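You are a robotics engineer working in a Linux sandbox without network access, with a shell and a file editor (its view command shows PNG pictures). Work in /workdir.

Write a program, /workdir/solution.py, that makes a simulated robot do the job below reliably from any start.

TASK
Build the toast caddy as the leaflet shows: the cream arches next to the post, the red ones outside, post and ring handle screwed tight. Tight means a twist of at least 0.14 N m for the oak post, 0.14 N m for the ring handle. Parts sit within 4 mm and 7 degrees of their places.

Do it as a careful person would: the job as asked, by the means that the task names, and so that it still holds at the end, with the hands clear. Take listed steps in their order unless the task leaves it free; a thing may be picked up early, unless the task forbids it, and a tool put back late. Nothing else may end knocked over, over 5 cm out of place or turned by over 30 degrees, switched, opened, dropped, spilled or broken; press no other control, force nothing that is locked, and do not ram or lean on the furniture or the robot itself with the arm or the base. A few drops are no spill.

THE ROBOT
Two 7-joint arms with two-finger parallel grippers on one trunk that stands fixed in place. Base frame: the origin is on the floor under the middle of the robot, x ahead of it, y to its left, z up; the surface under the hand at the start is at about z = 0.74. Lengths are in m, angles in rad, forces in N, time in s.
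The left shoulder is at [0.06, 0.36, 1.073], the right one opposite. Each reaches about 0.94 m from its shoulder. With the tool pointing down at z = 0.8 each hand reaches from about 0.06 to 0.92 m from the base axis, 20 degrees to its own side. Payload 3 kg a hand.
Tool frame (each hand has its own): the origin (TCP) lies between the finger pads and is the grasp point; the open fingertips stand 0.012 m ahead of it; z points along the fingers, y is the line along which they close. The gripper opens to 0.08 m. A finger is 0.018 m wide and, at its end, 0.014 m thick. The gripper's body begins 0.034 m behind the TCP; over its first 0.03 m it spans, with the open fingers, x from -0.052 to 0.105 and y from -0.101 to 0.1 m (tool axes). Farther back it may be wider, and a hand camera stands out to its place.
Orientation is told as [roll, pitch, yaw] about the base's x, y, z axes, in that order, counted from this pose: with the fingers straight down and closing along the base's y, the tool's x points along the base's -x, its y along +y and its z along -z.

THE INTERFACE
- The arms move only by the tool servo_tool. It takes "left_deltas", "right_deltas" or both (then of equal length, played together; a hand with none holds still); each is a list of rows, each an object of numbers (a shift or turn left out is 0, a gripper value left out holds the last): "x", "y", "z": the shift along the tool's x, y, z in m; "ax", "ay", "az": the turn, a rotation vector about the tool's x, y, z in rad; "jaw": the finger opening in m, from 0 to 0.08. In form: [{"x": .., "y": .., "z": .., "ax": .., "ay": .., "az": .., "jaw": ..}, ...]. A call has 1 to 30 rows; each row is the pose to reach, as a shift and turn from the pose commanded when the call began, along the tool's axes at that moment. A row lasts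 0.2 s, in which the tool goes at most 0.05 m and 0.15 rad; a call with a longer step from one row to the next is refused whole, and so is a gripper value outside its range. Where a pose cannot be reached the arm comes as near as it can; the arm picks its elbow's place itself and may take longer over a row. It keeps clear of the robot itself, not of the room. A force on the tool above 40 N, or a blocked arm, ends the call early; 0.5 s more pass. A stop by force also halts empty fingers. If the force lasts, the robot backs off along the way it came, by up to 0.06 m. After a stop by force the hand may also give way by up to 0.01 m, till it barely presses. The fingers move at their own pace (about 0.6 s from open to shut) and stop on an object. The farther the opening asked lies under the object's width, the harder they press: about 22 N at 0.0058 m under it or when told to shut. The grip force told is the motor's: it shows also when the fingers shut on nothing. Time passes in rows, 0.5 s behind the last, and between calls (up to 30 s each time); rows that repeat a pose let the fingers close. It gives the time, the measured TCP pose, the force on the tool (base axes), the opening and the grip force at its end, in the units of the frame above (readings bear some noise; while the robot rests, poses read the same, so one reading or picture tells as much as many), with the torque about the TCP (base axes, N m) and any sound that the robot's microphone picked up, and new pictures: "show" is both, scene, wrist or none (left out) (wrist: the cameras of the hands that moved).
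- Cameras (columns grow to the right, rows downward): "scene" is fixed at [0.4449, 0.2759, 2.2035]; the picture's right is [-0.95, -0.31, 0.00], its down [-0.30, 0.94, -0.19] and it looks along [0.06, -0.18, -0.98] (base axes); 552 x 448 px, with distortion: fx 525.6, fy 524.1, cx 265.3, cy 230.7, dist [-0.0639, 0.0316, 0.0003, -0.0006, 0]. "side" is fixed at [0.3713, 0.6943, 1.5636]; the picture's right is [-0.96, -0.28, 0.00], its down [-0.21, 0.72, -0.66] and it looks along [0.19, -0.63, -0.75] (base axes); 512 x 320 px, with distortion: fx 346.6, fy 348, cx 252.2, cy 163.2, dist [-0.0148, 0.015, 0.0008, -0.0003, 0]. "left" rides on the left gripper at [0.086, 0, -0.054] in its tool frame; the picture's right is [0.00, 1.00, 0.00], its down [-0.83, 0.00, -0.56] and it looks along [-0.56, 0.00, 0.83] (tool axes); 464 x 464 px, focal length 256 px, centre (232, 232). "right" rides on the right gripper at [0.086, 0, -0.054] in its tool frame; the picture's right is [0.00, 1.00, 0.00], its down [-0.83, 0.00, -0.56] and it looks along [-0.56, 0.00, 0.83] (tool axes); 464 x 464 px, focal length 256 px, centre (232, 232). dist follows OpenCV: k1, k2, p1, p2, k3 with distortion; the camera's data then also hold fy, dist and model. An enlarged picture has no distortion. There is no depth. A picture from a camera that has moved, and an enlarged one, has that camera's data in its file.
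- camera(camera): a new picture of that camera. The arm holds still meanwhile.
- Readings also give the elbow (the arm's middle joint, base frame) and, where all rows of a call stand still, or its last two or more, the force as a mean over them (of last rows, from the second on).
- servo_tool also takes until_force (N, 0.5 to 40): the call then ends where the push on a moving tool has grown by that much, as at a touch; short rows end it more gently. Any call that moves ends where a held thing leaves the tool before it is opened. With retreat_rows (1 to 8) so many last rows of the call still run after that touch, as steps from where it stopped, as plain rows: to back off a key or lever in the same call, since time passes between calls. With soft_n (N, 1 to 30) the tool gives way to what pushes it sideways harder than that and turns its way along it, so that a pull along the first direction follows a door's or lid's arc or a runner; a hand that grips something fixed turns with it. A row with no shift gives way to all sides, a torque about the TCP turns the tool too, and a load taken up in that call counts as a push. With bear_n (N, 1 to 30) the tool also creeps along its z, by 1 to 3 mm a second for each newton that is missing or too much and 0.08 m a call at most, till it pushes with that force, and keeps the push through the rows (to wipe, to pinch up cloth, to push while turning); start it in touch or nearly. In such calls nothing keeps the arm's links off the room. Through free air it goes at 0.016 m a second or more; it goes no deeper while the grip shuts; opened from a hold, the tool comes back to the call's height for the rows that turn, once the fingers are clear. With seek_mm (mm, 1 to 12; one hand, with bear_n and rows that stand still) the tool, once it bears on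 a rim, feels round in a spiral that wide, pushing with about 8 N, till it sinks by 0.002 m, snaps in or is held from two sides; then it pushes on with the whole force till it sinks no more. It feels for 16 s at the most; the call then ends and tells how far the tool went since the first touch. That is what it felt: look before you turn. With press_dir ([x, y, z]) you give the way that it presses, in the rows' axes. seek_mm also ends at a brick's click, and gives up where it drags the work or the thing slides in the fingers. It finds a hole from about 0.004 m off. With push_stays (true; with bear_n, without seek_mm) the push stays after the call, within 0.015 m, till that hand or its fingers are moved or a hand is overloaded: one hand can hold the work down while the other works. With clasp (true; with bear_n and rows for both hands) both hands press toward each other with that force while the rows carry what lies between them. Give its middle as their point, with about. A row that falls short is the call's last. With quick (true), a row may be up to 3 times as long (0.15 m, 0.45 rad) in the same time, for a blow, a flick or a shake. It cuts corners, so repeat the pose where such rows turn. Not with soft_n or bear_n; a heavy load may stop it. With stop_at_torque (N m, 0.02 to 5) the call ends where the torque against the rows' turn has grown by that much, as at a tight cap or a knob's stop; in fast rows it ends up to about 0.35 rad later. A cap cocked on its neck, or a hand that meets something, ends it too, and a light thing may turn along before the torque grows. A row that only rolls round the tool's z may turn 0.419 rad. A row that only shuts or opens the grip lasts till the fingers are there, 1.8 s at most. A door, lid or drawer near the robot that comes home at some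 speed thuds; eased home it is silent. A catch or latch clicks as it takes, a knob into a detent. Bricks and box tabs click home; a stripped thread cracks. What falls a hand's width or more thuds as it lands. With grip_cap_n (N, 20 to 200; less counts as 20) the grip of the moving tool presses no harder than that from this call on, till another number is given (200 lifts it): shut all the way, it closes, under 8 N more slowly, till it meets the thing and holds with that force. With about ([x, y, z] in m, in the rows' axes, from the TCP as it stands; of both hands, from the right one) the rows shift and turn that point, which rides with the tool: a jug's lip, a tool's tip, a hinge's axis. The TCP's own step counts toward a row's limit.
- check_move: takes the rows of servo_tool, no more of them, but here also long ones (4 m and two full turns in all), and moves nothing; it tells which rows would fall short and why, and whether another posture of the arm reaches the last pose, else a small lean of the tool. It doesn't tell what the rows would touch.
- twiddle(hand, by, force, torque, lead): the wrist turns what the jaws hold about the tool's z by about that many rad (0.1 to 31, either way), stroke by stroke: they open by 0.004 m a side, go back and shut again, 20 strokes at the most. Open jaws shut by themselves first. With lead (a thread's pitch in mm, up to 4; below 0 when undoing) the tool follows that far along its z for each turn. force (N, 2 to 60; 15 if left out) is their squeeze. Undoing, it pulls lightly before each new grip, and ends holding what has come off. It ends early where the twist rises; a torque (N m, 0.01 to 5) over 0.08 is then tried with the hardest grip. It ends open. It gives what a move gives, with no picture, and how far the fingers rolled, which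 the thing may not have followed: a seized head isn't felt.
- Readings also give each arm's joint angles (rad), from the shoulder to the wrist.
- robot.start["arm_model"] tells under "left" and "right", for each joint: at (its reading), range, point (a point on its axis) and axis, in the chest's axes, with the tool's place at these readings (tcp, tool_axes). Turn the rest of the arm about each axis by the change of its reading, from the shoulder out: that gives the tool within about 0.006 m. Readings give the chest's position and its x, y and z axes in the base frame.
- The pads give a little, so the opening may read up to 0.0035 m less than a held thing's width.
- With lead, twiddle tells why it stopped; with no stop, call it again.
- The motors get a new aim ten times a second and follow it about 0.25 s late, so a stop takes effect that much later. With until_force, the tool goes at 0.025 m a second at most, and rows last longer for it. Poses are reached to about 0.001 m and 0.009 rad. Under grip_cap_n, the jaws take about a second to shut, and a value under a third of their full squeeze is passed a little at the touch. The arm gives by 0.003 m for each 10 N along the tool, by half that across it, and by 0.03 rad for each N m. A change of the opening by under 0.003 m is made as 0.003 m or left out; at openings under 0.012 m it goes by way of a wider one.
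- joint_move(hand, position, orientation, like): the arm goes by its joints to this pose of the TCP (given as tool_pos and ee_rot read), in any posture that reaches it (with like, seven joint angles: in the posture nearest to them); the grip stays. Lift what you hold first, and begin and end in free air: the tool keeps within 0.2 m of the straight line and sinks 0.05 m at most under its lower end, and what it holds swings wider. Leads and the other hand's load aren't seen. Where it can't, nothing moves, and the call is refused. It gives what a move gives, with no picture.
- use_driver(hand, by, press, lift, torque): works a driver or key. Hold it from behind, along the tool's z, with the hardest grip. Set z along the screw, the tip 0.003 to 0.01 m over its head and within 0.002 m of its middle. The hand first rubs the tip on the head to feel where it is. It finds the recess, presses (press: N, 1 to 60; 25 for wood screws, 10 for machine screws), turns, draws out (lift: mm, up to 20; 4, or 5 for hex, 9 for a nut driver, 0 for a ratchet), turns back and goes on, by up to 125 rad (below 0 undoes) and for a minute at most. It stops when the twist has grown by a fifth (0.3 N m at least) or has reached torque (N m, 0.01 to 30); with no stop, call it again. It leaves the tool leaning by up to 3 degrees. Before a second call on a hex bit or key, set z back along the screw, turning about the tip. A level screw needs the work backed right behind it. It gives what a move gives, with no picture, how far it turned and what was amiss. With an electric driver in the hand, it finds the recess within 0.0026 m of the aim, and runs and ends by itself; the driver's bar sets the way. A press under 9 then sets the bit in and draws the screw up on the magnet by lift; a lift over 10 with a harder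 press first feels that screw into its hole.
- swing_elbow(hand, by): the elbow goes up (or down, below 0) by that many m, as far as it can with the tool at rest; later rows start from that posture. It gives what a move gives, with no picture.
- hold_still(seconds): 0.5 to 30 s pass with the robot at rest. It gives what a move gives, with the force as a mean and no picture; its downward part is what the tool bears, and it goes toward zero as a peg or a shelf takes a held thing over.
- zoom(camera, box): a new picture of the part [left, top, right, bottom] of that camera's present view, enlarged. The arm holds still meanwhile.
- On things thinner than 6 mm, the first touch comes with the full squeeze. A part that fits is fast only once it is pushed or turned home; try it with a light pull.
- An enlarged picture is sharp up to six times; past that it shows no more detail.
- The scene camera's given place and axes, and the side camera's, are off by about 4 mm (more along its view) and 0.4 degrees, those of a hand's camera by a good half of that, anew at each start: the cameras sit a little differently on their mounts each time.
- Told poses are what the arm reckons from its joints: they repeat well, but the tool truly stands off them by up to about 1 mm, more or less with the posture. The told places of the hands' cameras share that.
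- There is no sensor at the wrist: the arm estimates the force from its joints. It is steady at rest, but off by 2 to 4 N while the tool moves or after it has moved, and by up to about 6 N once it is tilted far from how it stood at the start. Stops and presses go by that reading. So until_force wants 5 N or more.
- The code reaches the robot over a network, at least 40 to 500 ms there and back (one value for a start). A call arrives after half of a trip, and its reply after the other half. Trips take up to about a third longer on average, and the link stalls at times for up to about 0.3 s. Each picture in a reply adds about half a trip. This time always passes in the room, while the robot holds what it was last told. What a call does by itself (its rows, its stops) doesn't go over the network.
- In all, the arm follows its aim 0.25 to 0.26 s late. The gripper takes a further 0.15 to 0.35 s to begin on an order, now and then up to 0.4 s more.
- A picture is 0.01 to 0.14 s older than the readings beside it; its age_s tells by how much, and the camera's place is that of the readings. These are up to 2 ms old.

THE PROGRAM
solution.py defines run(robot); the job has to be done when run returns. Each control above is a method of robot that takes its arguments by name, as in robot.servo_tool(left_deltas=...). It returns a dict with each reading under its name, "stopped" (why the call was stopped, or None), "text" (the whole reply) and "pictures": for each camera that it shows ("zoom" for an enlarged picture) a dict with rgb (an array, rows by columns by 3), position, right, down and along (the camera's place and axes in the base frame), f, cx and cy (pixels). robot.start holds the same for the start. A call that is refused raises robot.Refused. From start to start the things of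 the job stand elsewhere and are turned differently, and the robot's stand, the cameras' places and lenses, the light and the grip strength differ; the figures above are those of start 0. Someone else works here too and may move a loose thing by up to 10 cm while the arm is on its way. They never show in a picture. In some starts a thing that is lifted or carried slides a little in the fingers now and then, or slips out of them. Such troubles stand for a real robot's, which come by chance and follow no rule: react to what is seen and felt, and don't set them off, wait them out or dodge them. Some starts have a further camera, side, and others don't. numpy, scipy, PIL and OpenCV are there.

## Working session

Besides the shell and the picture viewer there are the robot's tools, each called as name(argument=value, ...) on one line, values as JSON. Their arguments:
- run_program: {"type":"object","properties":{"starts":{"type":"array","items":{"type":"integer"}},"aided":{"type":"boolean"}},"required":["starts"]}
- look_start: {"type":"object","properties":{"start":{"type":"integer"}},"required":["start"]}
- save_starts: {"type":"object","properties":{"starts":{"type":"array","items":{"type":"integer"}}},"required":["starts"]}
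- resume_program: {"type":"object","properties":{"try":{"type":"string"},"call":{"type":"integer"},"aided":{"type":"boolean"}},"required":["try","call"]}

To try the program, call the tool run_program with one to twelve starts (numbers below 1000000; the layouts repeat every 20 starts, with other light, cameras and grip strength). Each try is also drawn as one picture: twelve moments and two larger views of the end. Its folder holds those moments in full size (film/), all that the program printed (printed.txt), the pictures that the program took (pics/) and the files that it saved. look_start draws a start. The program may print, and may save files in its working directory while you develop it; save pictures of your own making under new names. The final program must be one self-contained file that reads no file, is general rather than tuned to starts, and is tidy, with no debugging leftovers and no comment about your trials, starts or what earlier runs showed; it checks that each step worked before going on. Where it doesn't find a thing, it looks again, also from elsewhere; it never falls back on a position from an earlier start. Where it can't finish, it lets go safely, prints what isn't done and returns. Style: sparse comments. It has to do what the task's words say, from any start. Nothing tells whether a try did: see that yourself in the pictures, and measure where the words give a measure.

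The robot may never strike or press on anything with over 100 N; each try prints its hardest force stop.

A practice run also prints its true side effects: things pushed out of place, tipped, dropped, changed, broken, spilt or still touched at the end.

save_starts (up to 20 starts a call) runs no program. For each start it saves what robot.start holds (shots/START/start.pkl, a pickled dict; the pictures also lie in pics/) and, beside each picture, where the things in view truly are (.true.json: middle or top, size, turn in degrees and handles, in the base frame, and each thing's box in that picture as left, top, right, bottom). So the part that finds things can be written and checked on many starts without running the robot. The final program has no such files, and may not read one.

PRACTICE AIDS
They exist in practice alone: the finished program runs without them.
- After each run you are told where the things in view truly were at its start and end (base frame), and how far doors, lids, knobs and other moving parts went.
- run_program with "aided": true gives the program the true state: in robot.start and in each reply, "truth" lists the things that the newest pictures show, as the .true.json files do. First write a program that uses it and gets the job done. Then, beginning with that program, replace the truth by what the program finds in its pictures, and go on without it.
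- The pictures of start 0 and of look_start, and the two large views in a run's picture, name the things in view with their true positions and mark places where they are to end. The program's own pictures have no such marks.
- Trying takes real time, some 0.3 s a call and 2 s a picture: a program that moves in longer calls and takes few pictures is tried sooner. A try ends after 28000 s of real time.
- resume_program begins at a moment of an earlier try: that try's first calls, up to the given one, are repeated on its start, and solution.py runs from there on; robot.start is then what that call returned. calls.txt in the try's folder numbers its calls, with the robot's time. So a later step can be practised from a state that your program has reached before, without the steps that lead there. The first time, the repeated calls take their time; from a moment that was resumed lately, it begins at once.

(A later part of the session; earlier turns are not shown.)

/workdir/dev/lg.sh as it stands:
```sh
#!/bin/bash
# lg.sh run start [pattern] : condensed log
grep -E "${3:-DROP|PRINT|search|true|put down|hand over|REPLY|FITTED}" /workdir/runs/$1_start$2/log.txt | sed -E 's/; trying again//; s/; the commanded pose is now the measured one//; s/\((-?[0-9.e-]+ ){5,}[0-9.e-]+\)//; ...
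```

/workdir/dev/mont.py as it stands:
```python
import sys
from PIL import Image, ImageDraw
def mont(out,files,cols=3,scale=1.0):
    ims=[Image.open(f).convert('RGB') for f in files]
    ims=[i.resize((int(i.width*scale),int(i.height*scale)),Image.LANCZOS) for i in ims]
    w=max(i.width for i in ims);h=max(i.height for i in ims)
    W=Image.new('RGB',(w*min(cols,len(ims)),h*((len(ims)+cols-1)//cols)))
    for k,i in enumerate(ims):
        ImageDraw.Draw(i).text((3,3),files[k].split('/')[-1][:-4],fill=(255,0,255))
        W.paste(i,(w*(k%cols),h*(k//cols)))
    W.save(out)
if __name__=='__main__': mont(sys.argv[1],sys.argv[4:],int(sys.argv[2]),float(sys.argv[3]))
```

run_program(starts=[35,37,23,27,25,28,34,30], aided=true)

```text
start 35: the program ran to its end; ended at 2029 s after 1291 calls; force stops 0; side effects: none; picture: runs/018_start35/film.png
truly, at the start (base frame, m): toast caddy base middle [0.569, 0.091, 0.755], turned -90.0 degrees; tall arch middle [0.471, 0.425, 0.795], turned -89.0 degrees; tall arch middle [0.473, 0.355, 0.795], turned -89.0 degrees; low arch middle [0.471, 0.46, 0.785], turned -89.0 degrees; low arch middle [0.472, 0.39, 0.785], turned -89.0 degrees; tall arch middle [0.484, -0.183, 0.795], turned -90.0 degrees; tall arch middle [0.483, -0.218, 0.795], turned -90.0 degrees; low arch middle [0.484, -0.148, 0.785], turned -90.0 degrees; low arch middle [0.483, -0.253, 0.785], turned -90.0 degrees; crumb tray middle [0.594, 0.338, 0.755], turned 169.0 degrees; butter pot middle [0.686, 0.442, 0.768], turned 30.0 degrees; crumb tray middle [0.64, -0.152, 0.755], turned 150.0 degrees; jam pot middle [0.635, -0.254, 0.768], turned 177.0 degrees; oak post middle [0.58, 0.505, 0.81], turned -89.0 degrees; ring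 handle middle [0.52, -0.332, 0.752], turned 174.0 degrees; teal drying board middle [0.546, 0.429, 0.753], turned -89.0 degrees
truly, at the end (base frame, m): toast caddy base middle [0.567, 0.088, 0.755], turned -91.0 degrees; tall arch middle [0.566, 0.051, 0.8], turned 89.0 degrees; tall arch middle [0.566, 0.029, 0.8], turned 89.0 degrees; low arch middle [0.503, 0.374, 0.796], turned -120.0 degrees; low arch middle [0.467, 0.315, 0.803], turned -120.0 degrees; tall arch middle [0.439, -0.002, 0.788], turned -35.0 degrees; tall arch middle [0.568, 0.129, 0.8], turned 89.0 degrees; low arch middle [0.484, -0.147, 0.785], turned -90.0 degrees; low arch middle [0.483, -0.253, 0.785], turned -90.0 degrees; crumb tray middle [0.567, 0.162, 0.759], turned -91.0 degrees; butter pot middle [0.89, 0.385, 0.76], turned 32.0 degrees; crumb tray middle [0.566, 0.015, 0.759], turned -91.0 degrees; jam pot middle [0.635, -0.254, 0.768], turned 177.0 degrees; oak post middle [0.567, 0.088, 0.82], turned 35.0 degrees; ring handle middle [0.52, -0.332, 0.752], turned 174.0 degrees; teal drying board middle [0.55, 0.305, 0.772], turned -120.0 degrees
Not done: the cream arch could not be fitted. Not fitted: 1 cream arch, 4 red arch, 1 jam pot, 1 butter pot, 1 ring handle

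start 37: the program ran to its end; ended at 1233 s after 775 calls; force stops 0; side effects: none; picture: runs/018_start37/film.png
truly, at the start (base frame, m): toast caddy base middle [0.655, 0.119, 0.755], turned 4.0 degrees; tall arch middle [0.569, 0.35, 0.795], turned -81.0 degrees; tall arch middle [0.58, 0.281, 0.795], turned -81.0 degrees; low arch middle [0.563, 0.385, 0.785], turned -81.0 degrees; low arch middle [0.574, 0.316, 0.785], turned -81.0 degrees; tall arch middle [0.57, -0.237, 0.795], turned -90.0 degrees; tall arch middle [0.57, -0.272, 0.795], turned -90.0 degrees; low arch middle [0.57, -0.202, 0.785], turned -90.0 degrees; low arch middle [0.57, -0.307, 0.785], turned -90.0 degrees; crumb tray middle [0.737, 0.33, 0.755], turned -81.0 degrees; butter pot middle [0.58, 0.475, 0.765], turned -168.0 degrees; crumb tray middle [0.531, -0.141, 0.752], turned -23.0 degrees; jam pot middle [0.76, -0.32, 0.768], turned -90.0 degrees; oak post middle [0.665, 0.445, 0.81], turned -81.0 degrees; ring handle middle [0.655, -0.356, 0.757], turned -135.0 degrees; teal drying board middle [0.645, -0.275, 0.753], turned -90.0 degrees
truly, at the end (base frame, m): toast caddy base middle [0.629, 0.116, 0.755], turned 3.0 degrees; tall arch middle [0.669, 0.117, 0.8], turned 3.0 degrees; tall arch middle [0.688, 0.118, 0.8], turned 3.0 degrees; low arch middle [0.735, 0.121, 0.789], turned 3.0 degrees; low arch middle [0.711, 0.119, 0.789], turned 3.0 degrees; tall arch middle [0.591, 0.114, 0.8], turned -177.0 degrees; tall arch middle [0.569, 0.113, 0.8], turned -177.0 degrees; low arch middle [0.523, 0.111, 0.789], turned -177.0 degrees; low arch middle [0.547, 0.112, 0.789], turned -177.0 degrees; crumb tray middle [0.702, 0.119, 0.759],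 turned -178.0 degrees; butter pot middle [0.782, 0.123, 0.772], turned -161.0 degrees; crumb tray middle [0.555, 0.112, 0.761], turned 3.0 degrees; jam pot middle [0.477, 0.109, 0.772], turned -143.0 degrees; oak post middle [0.629, 0.116, 0.82], turned 84.0 degrees; ring handle middle [0.629, 0.116, 0.903], turned 2.0 degrees; teal drying board middle [0.642, 0.364, 0.753], turned -81.0 degrees
The toast caddy is built.

start 23: the program ran to its end; ended at 1235 s after 793 calls; force stops 0; side effects: none; picture: runs/018_start23/film.png
truly, at the start (base frame, m): toast caddy base middle [0.55, 0.057, 0.755], turned 82.0 degrees; tall arch middle [0.366, 0.376, 0.795], turned -91.0 degrees; tall arch middle [0.365, 0.306, 0.795], turned -91.0 degrees; low arch middle [0.367, 0.411, 0.785], turned -91.0 degrees; low arch middle [0.366, 0.341, 0.785], turned -91.0 degrees; tall arch middle [0.37, -0.237, 0.795], turned -90.0 degrees; tall arch middle [0.37, -0.272, 0.795], turned -90.0 degrees; low arch middle [0.37, -0.202, 0.785], turned -90.0 degrees; low arch middle [0.37, -0.307, 0.785], turned -90.0 degrees; crumb tray middle [0.478, 0.336, 0.755], turned -123.0 degrees; butter pot middle [0.578, 0.466, 0.768], turned 31.0 degrees; crumb tray middle [0.522, -0.242, 0.755], turned -16.0 degrees; jam pot middle [0.56, -0.32, 0.768], turned -90.0 degrees; oak post middle [0.478, 0.452, 0.81], turned -91.0 degrees; ring handle middle [0.452, -0.428, 0.749], turned 146.0 degrees; teal drying board middle [0.445, -0.275, 0.753], turned -90.0 degrees
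truly, at the end (base frame, m): toast caddy base middle [0.548, 0.055, 0.755], turned 81.0 degrees; tall arch middle [0.54, -0.004, 0.8], turned -99.0 degrees; tall arch middle [0.555, 0.094, 0.8], turned 81.0 degrees; low arch middle [0.561, 0.136, 0.789], turned -99.0 degrees; low arch middle [0.564, 0.159, 0.789], turned -99.0 degrees; tall arch middle [0.541, 0.013, 0.8], turned -99.0 degrees; tall arch middle [0.557, 0.114, 0.8], turned -99.0 degrees; low arch middle [0.535, -0.026, 0.789], turned -99.0 degrees; low arch middle [0.532, -0.05, 0.789], turned -99.0 degrees; crumb tray middle [0.56, 0.127, 0.759], turned -98.0 degrees; butter pot middle [0.573, 0.205, 0.772], turned 75.0 degrees; crumb tray middle [0.537, -0.018, 0.759], turned -99.0 degrees; jam pot middle [0.525, -0.096, 0.772], turned -92.0 degrees; oak post middle [0.548, 0.055, 0.82], turned 89.0 degrees; ring handle middle [0.548, 0.055, 0.903], turned -100.0 degrees; teal drying board middle [0.441, 0.377, 0.753], turned -91.0 degrees
The toast caddy is built.

start 27: the program ran to its end; ended at 978 s after 456 calls; force stops 0; side effects: none; picture: runs/018_start27/film.png
truly, at the start (base frame, m): toast caddy base middle [0.569, 0.09, 0.755], turned -88.0 degrees; tall arch middle [0.42, 0.422, 0.795], turned -90.0 degrees; tall arch middle [0.42, 0.352, 0.795], turned -90.0 degrees; low arch middle [0.42, 0.457, 0.785], turned -90.0 degrees; low arch middle [0.42, 0.387, 0.785], turned -90.0 degrees; tall arch middle [0.423, -0.184, 0.795], turned -91.0 degrees; tall arch middle [0.422, -0.219, 0.795], turned -91.0 degrees; low arch middle [0.423, -0.149, 0.785], turned -91.0 degrees; low arch middle [0.422, -0.254, 0.785], turned -91.0 degrees; crumb tray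 middle [0.571, 0.333, 0.755], turned 6.0 degrees; butter pot middle [0.603, 0.515, 0.768], turned -119.0 degrees; crumb tray middle [0.534, -0.219, 0.755], turned -75.0 degrees; jam pot middle [0.612, -0.27, 0.768], turned -91.0 degrees; oak post middle [0.53, 0.5, 0.81], turned -90.0 degrees; ring handle middle [0.532, -0.323, 0.757], turned 165.0 degrees; teal drying board middle [0.495, 0.425, 0.753], turned -90.0 degrees
truly, at the end (base frame, m): toast caddy base middle [0.571, 0.089, 0.755], turned -89.0 degrees; tall arch middle [0.42, 0.422, 0.795], turned -90.0 degrees; tall arch middle [0.42, 0.352, 0.795], turned -90.0 degrees; low arch middle [0.42, 0.457, 0.785], turned -90.0 degrees; low arch middle [0.42, 0.387, 0.785], turned -90.0 degrees; tall arch middle [0.423, -0.184, 0.795], turned -91.0 degrees; tall arch middle [0.422, -0.219, 0.795], turned -91.0 degrees; low arch middle [0.423, -0.149, 0.785], turned -91.0 degrees; low arch middle [0.422, -0.254, 0.785], turned -91.0 degrees; crumb tray middle [0.675, 0.069, 0.77], turned -5.0 degrees; butter pot middle [0.603, 0.515, 0.768], turned -119.0 degrees; crumb tray middle [0.573, 0.015, 0.759], turned -89.0 degrees; jam pot middle [0.612, -0.27, 0.768], turned -91.0 degrees; oak post middle [0.571, 0.089, 0.82], turned 36.0 degrees; ring handle middle [0.532, -0.323, 0.757], turned 165.0 degrees; teal drying board middle [0.495, 0.425, 0.753], turned -90.0 degrees
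Not done: the crumb tray could not be fitted. Not fitted: 4 cream arch, 4 red arch, 1 jam pot, 1 butter pot, 1 crumb tray, 1 ring handle

start 25: the program ran to its end; ended at 1328 s after 829 calls; force stops 0; side effects: none; picture: runs/018_start25/film.png
truly, at the start (base frame, m): toast caddy base middle [0.63, 0.05, 0.755], turned -90.0 degrees; tall arch middle [0.52, 0.372, 0.795], turned -90.0 degrees; tall arch middle [0.52, 0.302, 0.795], turned -90.0 degrees; low arch middle [0.52, 0.407, 0.785], turned -90.0 degrees; low arch middle [0.52, 0.337, 0.785], turned -90.0 degrees; tall arch middle [0.52, -0.237, 0.795], turned -90.0 degrees; tall arch middle [0.52, -0.272, 0.795], turned -90.0 degrees; low arch middle [0.52, -0.202, 0.785], turned -90.0 degrees; low arch middle [0.52, -0.307, 0.785], turned -90.0 degrees; crumb tray middle [0.685, 0.298, 0.755], turned 117.0 degrees; butter pot middle [0.484, 0.494, 0.765], turned -40.0 degrees; crumb tray middle [0.676, -0.198, 0.755], turned -150.0 degrees; jam pot middle [0.71, -0.32, 0.768], turned -90.0 degrees; oak post middle [0.63, 0.45, 0.81], turned -90.0 degrees; ring handle middle [0.544, -0.357, 0.757], turned -107.0 degrees; teal drying board middle [0.595, -0.275, 0.753], turned -90.0 degrees
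truly, at the end (base frame, m): toast caddy base middle [0.631, 0.05, 0.755], turned -90.0 degrees; tall arch middle [0.631, 0.09, 0.8], turned 90.0 degrees; tall arch middle [0.63, 0.01, 0.8], turned 90.0 degrees; low arch middle [0.631, 0.156, 0.789], turned 90.0 degrees; low arch middle [0.632, 0.132, 0.789], turned 90.0 degrees; tall arch middle [0.632, 0.109, 0.8], turned 90.0 degrees; tall arch middle [0.631, -0.012, 0.8], turned -90.0 degrees; low arch middle [0.63, -0.056, 0.789], turned -90.0 degrees; low arch middle [0.63, -0.034, 0.789], turned -90.0 degrees; crumb tray middle [0.632, 0.122, 0.759], turned 90.0 degrees; butter pot middle [0.632, 0.202, 0.772], turned -42.0 degrees; crumb tray middle [0.631, -0.024, 0.759], turned 90.0 degrees; jam pot middle [0.63, -0.103, 0.772], turned 39.0 degrees; oak post middle [0.631, 0.05, 0.82], turned 18.0 degrees; ring handle middle [0.631, 0.05, 0.903], turned -90.0 degrees; teal drying board middle [0.595, 0.375, 0.753], turned -90.0 degrees
The toast caddy is built.

start 28: the program ran to its end; ended at 1566 s after 695 calls; force stops 0; side effects: none; picture: runs/018_start28/film.png
truly, at the start (base frame, m): toast caddy base middle [0.48, -0.1, 0.755], turned -90.0 degrees; tall arch middle [0.365, 0.21, 0.795], turned -85.0 degrees; tall arch middle [0.372, 0.14, 0.795], turned -85.0 degrees; low arch middle [0.362, 0.245, 0.785], turned -85.0 degrees; low arch middle [0.368, 0.175, 0.785], turned -85.0 degrees; tall arch middle [0.364, -0.376, 0.795], turned -89.0 degrees; tall arch middle [0.365, -0.411, 0.795], turned -89.0 degrees; low arch middle [0.363, -0.341, 0.785], turned -89.0 degrees; low arch middle [0.365, -0.446, 0.785], turned -89.0 degrees; crumb tray middle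 [0.567, 0.21, 0.755], turned 166.0 degrees; butter pot middle [0.59, 0.134, 0.768], turned 7.0 degrees; crumb tray middle [0.537, -0.348, 0.755], turned 0.0 degrees; jam pot middle [0.556, -0.456, 0.768], turned -89.0 degrees; oak post middle [0.468, 0.297, 0.81], turned -85.0 degrees; ring handle middle [0.341, -0.529, 0.752], turned 173.0 degrees; teal drying board middle [0.44, -0.413, 0.753], turned -89.0 degrees
truly, at the end (base frame, m): toast caddy base middle [0.482, -0.102, 0.755], turned -91.0 degrees; tall arch middle [0.426, 0.206, 0.771], turned 5.0 degrees; tall arch middle [0.483, -0.065, 0.8], turned -91.0 degrees; low arch middle [0.362, 0.244, 0.785], turned -85.0 degrees; low arch middle [0.368, 0.177, 0.785], turned -85.0 degrees; tall arch middle [0.483, -0.04, 0.8], turned -91.0 degrees; tall arch middle [0.481, -0.142, 0.8], turned -91.0 degrees; low arch middle [0.363, -0.341, 0.785], turned -89.0 degrees; low arch middle [0.366, -0.446, 0.785], turned -89.0 degrees; crumb tray middle [0.485, -0.029, 0.759], turned 89.0 degrees; butter pot middle [0.59, 0.134, 0.768], turned 7.0 degrees; crumb tray middle [0.48, -0.174, 0.759], turned -92.0 degrees; jam pot middle [0.556, -0.455, 0.768], turned -89.0 degrees; oak post middle [0.482, -0.102, 0.82], turned 21.0 degrees; ring handle middle [0.341, -0.529, 0.752], turned 173.0 degrees; teal drying board middle [0.44, -0.413, 0.753], turned -89.0 degrees
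Not done: the cream arch could not be fitted. Not fitted: 1 cream arch, 4 red arch, 1 jam pot, 1 butter pot, 1 ring handle

start 34: the program ran to its end; ended at 1803 s after 1088 calls; force stops 0; side effects: none; picture: runs/018_start34/film.png
truly, at the start (base frame, m): toast caddy base middle [0.546, -0.095, 0.755], turned -102.0 degrees; tall arch middle [0.42, 0.233, 0.795], turned -87.0 degrees; tall arch middle [0.423, 0.163, 0.795], turned -87.0 degrees; low arch middle [0.418, 0.268, 0.785], turned -87.0 degrees; low arch middle [0.422, 0.198, 0.785], turned -87.0 degrees; tall arch middle [0.42, -0.387, 0.795], turned -90.0 degrees; tall arch middle [0.42, -0.422, 0.795], turned -90.0 degrees; low arch middle [0.42, -0.352, 0.785], turned -90.0 degrees; low arch middle [0.42, -0.457, 0.785], turned -90.0 degrees; crumb tray middle [0.62, 0.204, 0.755], turned 148.0 degrees; butter pot middle [0.594, 0.307, 0.768], turned 34.0 degrees; crumb tray middle [0.594, -0.354, 0.755], turned 161.0 degrees; jam pot middle [0.601, -0.445, 0.768], turned 83.0 degrees; oak post middle [0.526, 0.316, 0.81], turned -87.0 degrees; ring handle middle [0.483, -0.592, 0.749], turned 148.0 degrees; teal drying board middle [0.495, -0.425, 0.753], turned -90.0 degrees
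truly, at the end (base frame, m): toast caddy base middle [0.549, -0.096, 0.755], turned -102.0 degrees; tall arch middle [0.537, -0.155, 0.8], turned 78.0 degrees; tall arch middle [0.558, -0.055, 0.8], turned 78.0 degrees; low arch middle [0.571, 0.007, 0.789], turned 78.0 degrees; low arch middle [0.532, -0.179, 0.789], turned 78.0 degrees; tall arch middle [0.562, -0.038, 0.8], turned -102.0 degrees; tall arch middle [0.541, -0.135, 0.8], turned -102.0 degrees; low arch middle [0.551, -0.058, 0.807], turned -102.0 degrees; low arch middle [0.566, -0.016, 0.789], turned -102.0 degrees; crumb tray middle [0.564, -0.026, 0.759], turned 79.0 degrees; butter pot middle [0.594, 0.307, 0.768], turned 33.0 degrees; crumb tray middle [0.534, -0.169, 0.759], turned -102.0 degrees; jam pot middle [0.601, -0.445, 0.768], turned 83.0 degrees; oak post middle [0.549, -0.096, 0.82], turned -151.0 degrees; ring handle middle [0.483, -0.592, 0.749], turned 148.0 degrees; teal drying board middle [0.495, -0.425, 0.753], turned -90.0 degrees
Not done: the red arch could not be fitted. Not fitted: 1 red arch, 1 jam pot, 1 butter pot, 1 ring handle

start 30: the program ran to its end; ended at 1496 s after 814 calls; force stops 0; side effects: none; picture: runs/018_start30/film.png
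truly, at the start (base frame, m): toast caddy base middle [0.671, 0.103, 0.755], turned 133.0 degrees; tall arch middle [0.57, 0.422, 0.795], turned -90.0 degrees; tall arch middle [0.57, 0.352, 0.795], turned -90.0 degrees; low arch middle [0.57, 0.457, 0.785], turned -90.0 degrees; low arch middle [0.57, 0.387, 0.785], turned -90.0 degrees; tall arch middle [0.572, -0.181, 0.795], turned -92.0 degrees; tall arch middle [0.57, -0.216, 0.795], turned -92.0 degrees; low arch middle [0.573, -0.146, 0.785], turned -92.0 degrees; low arch middle [0.569, -0.25, 0.785], turned -92.0 degrees; crumb tray middle [0.771, 0.399, 0.755], turned -169.0 degrees; butter pot middle [0.77, 0.543, 0.765], turned 126.0 degrees; crumb tray middle [0.734, -0.174, 0.755], turned 36.0 degrees; jam pot middle [0.758, -0.271, 0.768], turned -92.0 degrees; oak post middle [0.68, 0.5, 0.81], turned -90.0 degrees; ring handle middle [0.582, -0.307, 0.757], turned -99.0 degrees; teal drying board middle [0.645, 0.425, 0.753], turned -90.0 degrees
truly, at the end (base frame, m): toast caddy base middle [0.643, 0.135, 0.755], turned 131.0 degrees; tall arch middle [0.682, 0.09, 0.8], turned -49.0 degrees; tall arch middle [0.669, 0.105, 0.8], turned -49.0 degrees; low arch middle [0.697, 0.073, 0.789], turned -49.0 degrees; low arch middle [0.588, 0.196, 0.789], turned -49.0 degrees; tall arch middle [0.603, 0.179, 0.8], turned -49.0 degrees; tall arch middle [0.616, 0.165, 0.8], turned 132.0 degrees; low arch middle [0.713, 0.055, 0.789], turned 132.0 degrees; low arch middle [0.573, 0.215, 0.789], turned 132.0 degrees; crumb tray middle [0.595, 0.189, 0.759], turned 132.0 degrees; butter pot middle [0.541, 0.249, 0.772], turned 154.0 degrees; crumb tray middle [0.691, 0.08, 0.759], turned -48.0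 degrees; jam pot middle [0.744, 0.02, 0.772], turned 36.0 degrees; oak post middle [0.643, 0.135, 0.82], turned 57.0 degrees; ring handle middle [0.643, 0.135, 0.903], turned -48.0 degrees; teal drying board middle [0.638, 0.427, 0.753], turned -90.0 degrees
The toast caddy is built.
```

```bash
cd /workdir/dev; ./lg.sh 018 35 "DROP|PRINT|search|true|put down|hand over|REPLY|FITTED|chose|met|nudge" | head -150
```

```text
9 t52 chose left oak post [580 505 811] 4.1 16 0.025 [0 0 102] [0.01 0.02 -1.00]
14 t84 DROP oak post [573 281 891]
22 t117 search oak post 0.07 [548 89 773] [0.44 -0.84 0.32]  ..#20
23 t117   true [804 363 753] err 376 tilt 90 72
31 t168 search oak post 0.42 [805 361 758] [0.34 -0.94 0.07]  ..#30
32 t168   true [804 363 753] err 6 tilt 90 86
33 t168 chose left oak post [805 361 758] 2.2 0 0.025 [0 0 31] [-0.00 -0.00 -1.00]
38 t195 hand over 0
[oak ok] 62 t341 chose right crumb tray [640 -153 755] 3.1 1 0.046 [15.0 0.0 17.0] [-0.00 -0.03 -1.00]
67 t362 DROP crumb tray [583 -39 841]
75 t395 search crumb tray 0.91 [666 -73 749] [0.00 0.01 1.00]  ..#50
76 t395   true [666 -71 747] err 3 tilt 0 0
77 t405 chose left crumb tray [666 -73 749] 1.6 0 0.074 [0.0 10.0 15.1] [-0.00 -0.01 -1.00]
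82 t422 put down [685 -35 747] 0.48
83 t439 chose right crumb tray [685 -36 749] 2.9 1 0.046 [15.0 0.0 17.0] [-0.00 0.00 -1.00]
[crumb ok] 106 t498 chose left crumb tray [593 336 755] 3.1 1 0.046 [15.0 0.0 17.0] [0.00 -0.03 -1.00]
[crumb ok] 121 t541 chose left cream arch [471 424 796] 4.0 2 0.005 [31 0 90] [-0.44 0.00 -0.90]
126 t565 DROP cream arch [509 345 1000]
134 t597 search cream arch 0.69 [506 371 795] [-0.08 -0.35 0.93]  ..#77
135 t597   true [506 372 793] err 2 tilt 21 21
136 t597 chose left cream arch [506 371 795] 4.0 2 0.005 [31 0 90] [-0.35 0.41 -0.84]
[cream ok] 151 t657 chose left cream arch [473 353 797] 3.4 2 0.005 [31 0 90] [-0.43 -0.02 -0.90]
156 t680 DROP cream arch [509 270 1020]
164 t710 search cream arch 0.33 [448 288 819] [0.03 0.20 0.98]  ..#91
165 t710   true [449 289 817] err 2 tilt 10 11
166 t710 chose left cream arch [448 288 819] 3.2 2 0.005 [31 0 90] [-0.40 0.04 -0.92]
[cream ok] 181 t767 chose right cream arch [484 -219 798] 4.0 2 0.005 [31 0 90] [-0.44 0.02 -0.90]
[cream ok] 196 t821 chose right cream arch [483 -184 798] 3.2 1 0.005 [31 0 90] [-0.43 0.00 -0.90]
201 t845 DROP cream arch [520 -114 1020]
209 t881 search cream arch 0.83 [641 -104 754] [0.84 -0.55 -0.04]  ..#112
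210 t881   true [640 -103 752] err 3 tilt 92 92
211 t892 chose left cream arch [641 -104 754] 2.1 0 0.014 [52 8 50] [0.02 0.02 -1.00]
216 t924 hand over 4
255 t992 PRINT the cream arch does not go in
260 t1008 PRINT the place for the cream arch does not show
295 t1054 PRINT the cream arch does not go in
296 t1058 put down [440 -420 788] 92.4
298 t1082 chose right cream arch [441 -421 789] 3.0 1 0.005 [31 0 90] [-0.18 -0.40 -0.90]
301 t1089 PRINT the cream arch is not where it was
308 t1118 search cream arch 0.76 [492 -444 744] [0.92 -0.40 0.01]  ..#160
309 t1118   true [491 -442 742] err 3 tilt 90 90
310 t1118 chose right cream arch [492 -444 744] 1.3 0 0.014 [0 8 88] [0.01 -0.00 -1.00]
315 t1141 hand over 6
324 t1182 PRINT the place for the cream arch does not show
359 t1231 PRINT the cream arch does not go in
394 t1273 PRINT the cream arch does not go in
401 t1277 put down [440 -420 788] 90.8
403 t1311 chose right cream arch [441 -420 791] 3.1 1 0.005 [31 0 90] [-0.22 -0.37 -0.90]
412 t1348 PRINT the place for the cream arch does not show
413 t1356 put down [440 -420 788] 0.42
415 t1380 chose right cream arch [441 -420 789] 3.1 1 0.005 [31 0 90] [-0.23 -0.37 -0.90]
418 t1386 PRINT the cream arch is not where it was
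425 t1413 search cream arch 0.64 [395 -393 745] [-0.85 0.53 -0.02]  ..#214
426 t1413   true [395 -392 742] err 3 tilt 90 91
427 t1413 chose right cream arch [395 -393 745] 0.85 0 0.014 [52 8 9] [-0.01 -0.02 -1.00]
432 t1435 hand over 4
471 t1494 PRINT the cream arch does not go in
506 t1535 PRINT the cream arch does not go in
541 t1576 PRINT the cream arch does not go in
542 t1580 put down [440 0 788] 94.3
544 t1596 chose left cream arch [440 1 791] 3.4 2 0.005 [31 0 90] [0.01 0.43 -0.90]
547 t1603 PRINT the cream arch is not where it was
554 t1627 search cream arch 0.84 [456 -9 760] [0.93 0.15 0.34]  ..#276
555 t1627   true [456 -8 758] err 2 tilt 70 70
556 t1639 chose right cream arch [456 -9 760] 1.9 0 0.014 [-52 -8 12] [0.00 -0.00 -1.00]
561 t1661 hand over 0
600 t1727 PRINT the cream arch does not go in
635 t1766 PRINT the cream arch does not go in
671 t1806 PRINT the cream arch does not go in
672 t1809 put down [440 0 788] 70.0
674 t1824 chose left cream arch [441 0 790] 3.4 2 0.005 [31 0 90] [-0.04 0.43 -0.90]
677 t1831 PRINT the cream arch is not where it was
684 t1860 search cream arch 0.66 [444 -11 744] [0.98 0.21 -0.01]  ..#338
685 t1860   true [444 -10 742] err 3 tilt 90 91
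686 t1871 chose right cream arch [444 -11 744] 1.7 0 0.014 [52 8 50] [-0.00 0.01 -1.00]
691 t1893 hand over 0
730 t1962 PRINT the cream arch does not go in
765 t2007 PRINT the cream arch does not go in
766 t2007 PRINT Not done: the cream arch could not be fitted. Not fitted: 1 cream arch, 4 red arch, 1 jam pot, 1 butter pot, 1 ring handle
768 t2012 put down [440 0 788] 100.2
```

View /workdir/runs/018_start35/film.png

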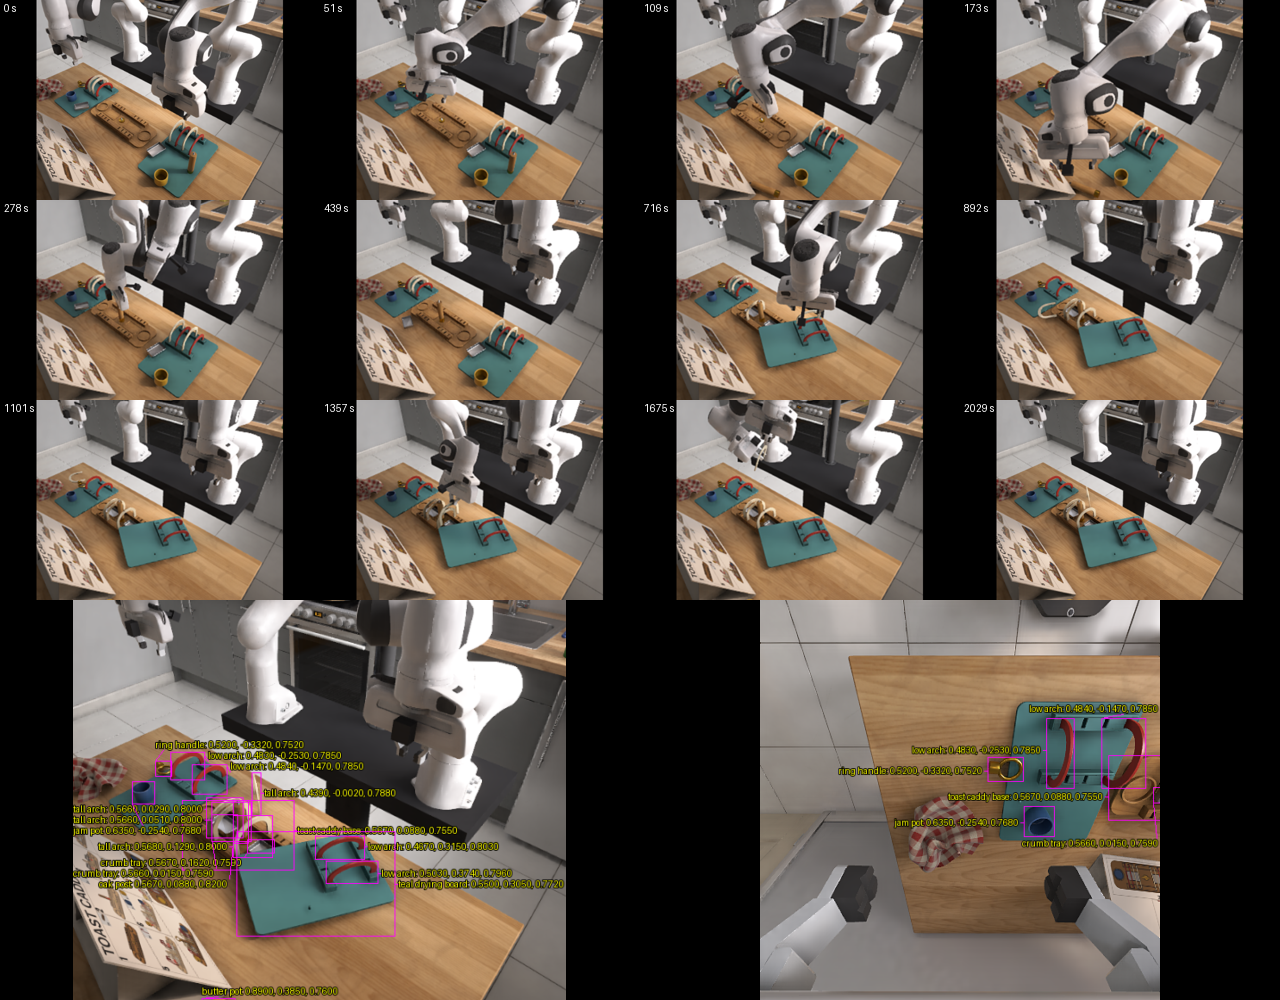

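```bash
cd /workdir/dev; sed -n 120,170p ../runs/018_start35/log.txt | cut -c1-220; ls ../runs/018_start35 | head -20; ls ../runs/018_start35/pics | wc -l; grep -n "" ../runs/018_start35/calls.txt | awk -F'[ :]+' '{print}' | sed -n 1,5p
```

```text
119 t536 check 0.98 [-0.49 0.37 0.40] [6 15 -3139]
120 t536 FITTED crumb tray
121 t541 chose left cream arch [471 424 796] 4.0 2 0.005 [31 0 90] [-0.44 0.00 -0.90]
122 t541   vantage 157 0.79 0.79
123 t547 see 0.8 [-0.1 -1.2 1.8] 2.1 #71
124 t551 see 0.83 [-0.11 0.31 -0.50] 1.6 #71 #72
125 t557 grip 0.0043 0.67 None
126 t565 DROP cream arch [509 345 1000]
127 t568 PRINT the cream arch slipped out of the fingers; trying again
128 t573   base [0.55 0.07 -0.38] 0.046 0.95
129 t573   vantage 175 1.1 1.1
130 t577   vantage 176 0.99 0.99
131 t584   vantage 180 0.87 0.87
132 t588   vantage 174 0.79 0.79
133 t597   base [0.18 -0.24 -0.29] -0.14 0.9
134 t597 search cream arch 0.69 [506 371 795] [-0.08 -0.35 0.93] (0.03 0.69 0.68 0.69 0.31 0.23 0.61 0.24 0.23 0.22 0.11 0.52 0.69) #74 #75 #76 #77
135 t597   true [506 372 793] err 2 tilt 21 21
136 t597 chose left cream arch [506 371 795] 4.0 2 0.005 [31 0 90] [-0.35 0.41 -0.84]
137 t597   vantage 162 0.75 0.75
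138 t608 see 0.79 [-0.41 0.11 -0.40] 0.39 #78
139 t613 see 0.82 [-0.01 0.08 -0.04] 0.54 #78 #79
140 t619 grip 0.0043 0.6 None
141 t629   base [-0.87 0.18 -0.08] 0.087 0.9
142 t635   vantage 122 0.74 0.74
143 t640    anchor [-0.32 -0.16 -0.43] 0.87 #81
144 t640    anchor [2.8 -0.9 0.2] 0.63 #82
145 t640 held 0.57 slid [2.3 -1.7 0.1] [-19.8 -12.2 1.8] at [2 -2 44] [-17.9 -15.3 8.5] #81 #82
146 t648 lowered -2.0 [-0.2 -0.4 1.4] [-0.9 2.8 -1.8] True
147 t651    anchor [0.03 0.02 -0.09] 0.91 #83
148 t651    anchor [2.9 -0.9 0.3] 0.65 #84
149 t651 check 0.65 [-0.54 0.00 0.79] [23 -8 3141]
150 t651 FITTED cream arch
151 t657 chose left cream arch [473 353 797] 3.4 2 0.005 [31 0 90] [-0.43 -0.02 -0.90]
152 t657   vantage 163 0.78 0.78
153 t662 see 0.9 [-3.2 1.1 0.1] 2.8 #85
154 t666 see 0.9 [0.31 0.80 -0.35] 2.1 #85 #86
155 t672 grip 0.0043 0.3 None
156 t680 DROP cream arch [509 270 1020]
157 t683 PRINT the cream arch slipped out of the fingers; trying again
158 t688   base [1.1 -0.1 0.4] 0.048 0.72
159 t688   vantage 175 1.1 1.1
160 t692   vantage 181 1.0 1.0
161 t701   vantage 184 1.1 1.1
162 t704   vantage 170 0.96 0.96
163 t710   base [0.12 -0.43 -0.42] -0.18 0.36
164 t710 search cream arch 0.33 [448 288 819] [0.03 0.20 0.98] (0.04 0.25 0.3 0.19 0.08 0.33 0.07 0.17 0.06 0.04 0.07 0.21 0.06) #88 #89 #90 #91
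165 t710   true [449 289 817] err 2 tilt 10 11
166 t710 chose left cream arch [448 288 819] 3.2 2 0.005 [31 0 90] [-0.40 0.04 -0.92]
167 t710   vantage 159 0.92 0.92
168 t716 see 0.65 [-2.2 -1.8 -1.7] 1.6 #92
169 t720 see 0.76 [3.7 2.1 1.8] 1.7 #92 #93
calls.txt
data.pkl
film
film.png
kept.pkl
log.txt
o011_14.jpg
o012_14.jpg
o012_15.jpg
o022_17.jpg
o022_18.jpg
o022_19.jpg
o022_20.jpg
o031_27.jpg
o031_28.jpg
o031_29.jpg
o031_30.jpg
o035_31.jpg
o036_31.jpg
o036_32.jpg
762
1:1 0.2 s check_move
2:2 3.2 s servo_tool
3:3 5.1 s servo_tool
4:4 5.3 s camera
5:5 7.4 s servo_tool
```

```bash
cd /workdir/dev; R=../runs/018_start35; ls $R/o1[2-6]*.jpg | tr '\n' ' '; python mont.py m.png 4 0.7 $R/o124_71.jpg $R/o124_72.jpg $R/o134_74.jpg $R/o134_76.jpg $R/o154_85.jpg $R/o154_86.jpg $R/o164_88.jpg $R/o164_90.jpg; awk '$2>664 && $2<690' $R/calls.txt
```

```text
../runs/018_start35/o123_71.jpg ../runs/018_start35/o124_71.jpg ../runs/018_start35/o124_72.jpg ../runs/018_start35/o134_74.jpg ../runs/018_start35/o134_75.jpg ../runs/018_start35/o134_76.jpg ../runs/018_start35/o134_77.jpg ../runs/018_start35/o138_78.jpg ../runs/018_start35/o139_78.jpg ../runs/018_start35/o139_79.jpg ../runs/018_start35/o143_81.jpg ../runs/018_start35/o144_82.jpg ../runs/018_start35/o145_81.jpg ../runs/018_start35/o145_82.jpg ../runs/018_start35/o147_83.jpg ../runs/018_start35/o148_84.jpg ../runs/018_start35/o153_85.jpg ../runs/018_start35/o154_85.jpg ../runs/018_start35/o154_86.jpg ../runs/018_start35/o164_88.jpg ../runs/018_start35/o164_89.jpg ../runs/018_start35/o164_90.jpg ../runs/018_start35/o164_91.jpg ../runs/018_start35/o168_92.jpg ../runs/018_start35/o169_92.jpg ../runs/018_start35/o169_93.jpg 367 666.0 s servo_tool
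368 666.2 s zoom
369 667.4 s servo_tool
370 670.3 s servo_tool
371 671.6 s servo_tool
372 673.4 s servo_tool
373 675.7 s check_move
374 680.0 s servo_tool
375 681.3 s servo_tool
376 682.6 s servo_tool
377 684.0 s servo_tool
378 685.3 s servo_tool
379 687.9 s servo_tool
380 688.1 s zoom
381 689.6 s check_move
```

View /workdir/dev/m.png

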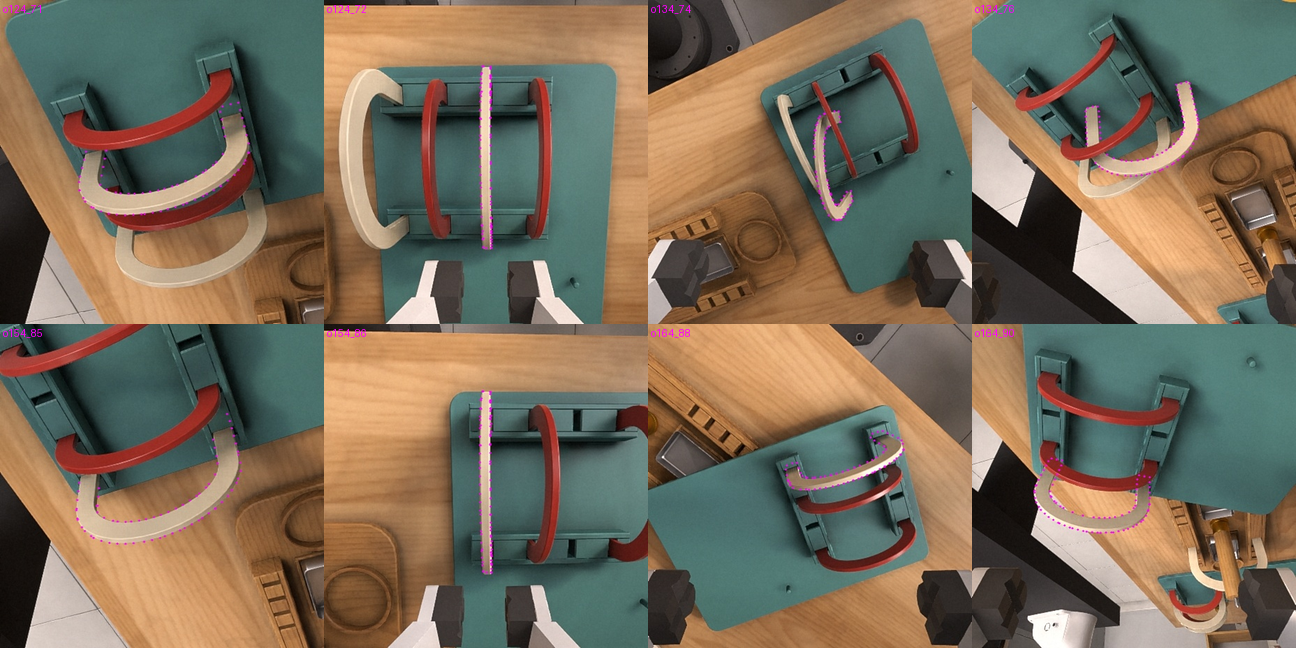

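```bash
cd /workdir/dev; for s in 27 28 34; do echo "=== $s"; ./lg.sh 018 $s "DROP|PRINT|search|true|put down|hand over|REPLY|FITTED|chose|met|nudge" | tail -n +1 | awk 'NR<400' > /tmp/l$s.txt; wc -l /tmp/l$s.txt; done; head -60 /tmp/l27.txt
```

```text
=== 27
67 /tmp/l27.txt
=== 28
75 /tmp/l28.txt
=== 34
146 /tmp/l34.txt
9 t57 chose left oak post [531 499 811] 3.7 16 0.025 [0 0 102] [0.01 0.01 -1.00]
[oak ok] 33 t231 chose left crumb tray [571 332 757] 1.7 1 0.046 [15.0 0.0 17.0] [0.03 -0.00 -1.00]
38 t264 DROP crumb tray [571 30 942]
46 t300 search crumb tray 0.83 [675 67 771] [-0.62 0.03 0.78]  ..#31
47 t300   true [674 68 769] err 3 tilt 40 39
48 t308 chose right crumb tray [534 -221 755] 1.2 0 0.074 [0.0 10.0 15.3] [0.01 -0.02 -1.00]
53 t328 put down [475 -420 747] 0.61
54 t340 chose right crumb tray [475 -420 749] 2.9 1 0.046 [15.0 0.0 17.0] [0.01 -0.00 -1.00]
[crumb ok] 69 t385 PRINT no crumb tray in sight that can be picked up
76 t419 search crumb tray 0.88 [676 67 770] [-0.59 0.06 0.80]  ..#45
77 t419   true [675 69 770] err 2 tilt 41 37
78 t419 PRINT no crumb tray in sight that can be picked up
85 t447 search crumb tray 0.81 [676 67 771] [-0.61 0.06 0.79]  ..#50
86 t447   true [675 69 770] err 3 tilt 41 38
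87 t447 PRINT no crumb tray in sight that can be picked up
94 t478 search crumb tray 0.8 [676 68 772] [-0.63 0.06 0.77]  ..#55
95 t478   true [675 69 770] err 3 tilt 41 40
96 t478 PRINT no crumb tray in sight that can be picked up
103 t509 search crumb tray 0.83 [675 68 772] [-0.64 0.07 0.76]  ..#60
104 t509   true [675 69 770] err 2 tilt 41 40
105 t509 PRINT no crumb tray in sight that can be picked up
112 t539 search crumb tray 1.0 [676 67 772] [-0.65 0.05 0.76]  ..#65
113 t539   true [675 69 770] err 3 tilt 41 40
114 t539 PRINT no crumb tray in sight that can be picked up
121 t568 search crumb tray 0.82 [675 67 772] [-0.66 0.04 0.75]  ..#70
122 t568   true [675 69 770] err 3 tilt 41 41
123 t568 PRINT no crumb tray in sight that can be picked up
130 t596 search crumb tray 0.79 [676 68 771] [-0.61 0.07 0.79]  ..#75
131 t596   true [675 69 770] err 3 tilt 41 38
132 t596 PRINT no crumb tray in sight that can be picked up
139 t629 search crumb tray 0.89 [676 67 772] [-0.63 0.05 0.77]  ..#80
140 t629   true [675 69 770] err 3 tilt 41 39
141 t629 PRINT no crumb tray in sight that can be picked up
148 t661 search crumb tray 0.84 [676 67 772] [-0.63 0.06 0.77]  ..#85
149 t661   true [675 69 770] err 2 tilt 41 39
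150 t661 PRINT no crumb tray in sight that can be picked up
157 t691 search crumb tray 0.87 [675 68 772] [-0.64 0.06 0.77]  ..#90
158 t691   true [675 69 770] err 2 tilt 41 40
159 t691 PRINT no crumb tray in sight that can be picked up
166 t722 search crumb tray 0.9 [676 67 772] [-0.64 0.04 0.77]  ..#95
167 t722   true [675 69 770] err 3 tilt 41 40
168 t722 PRINT no crumb tray in sight that can be picked up
175 t754 search crumb tray 0.75 [676 68 772] [-0.63 0.07 0.78]  ..#100
176 t754   true [675 69 770] err 2 tilt 41 39
177 t754 PRINT no crumb tray in sight that can be picked up
184 t790 search crumb tray 0.79 [676 67 772] [-0.64 0.06 0.77]  ..#105
185 t790   true [675 69 770] err 2 tilt 41 40
186 t790 PRINT no crumb tray in sight that can be picked up
193 t820 search crumb tray 0.89 [676 67 771] [-0.61 0.06 0.79]  ..#110
194 t820   true [675 69 770] err 2 tilt 41 38
195 t820 PRINT no crumb tray in sight that can be picked up
202 t847 search crumb tray 0.81 [676 68 772] [-0.64 0.06 0.76]  ..#115
203 t847   true [675 69 770] err 3 tilt 41 40
204 t847 PRINT no crumb tray in sight that can be picked up
211 t878 search crumb tray 0.88 [676 67 771] [-0.61 0.05 0.79]  ..#120
212 t878   true [675 69 770] err 3 tilt 41 37
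213 t878 PRINT no crumb tray in sight that can be picked up
220 t908 search crumb tray 0.86 [676 68 772] [-0.63 0.07 0.77]  ..#125
221 t908   true [675 69 770] err 3 tilt 41 39
222 t908 PRINT no crumb tray in sight that can be picked up
```

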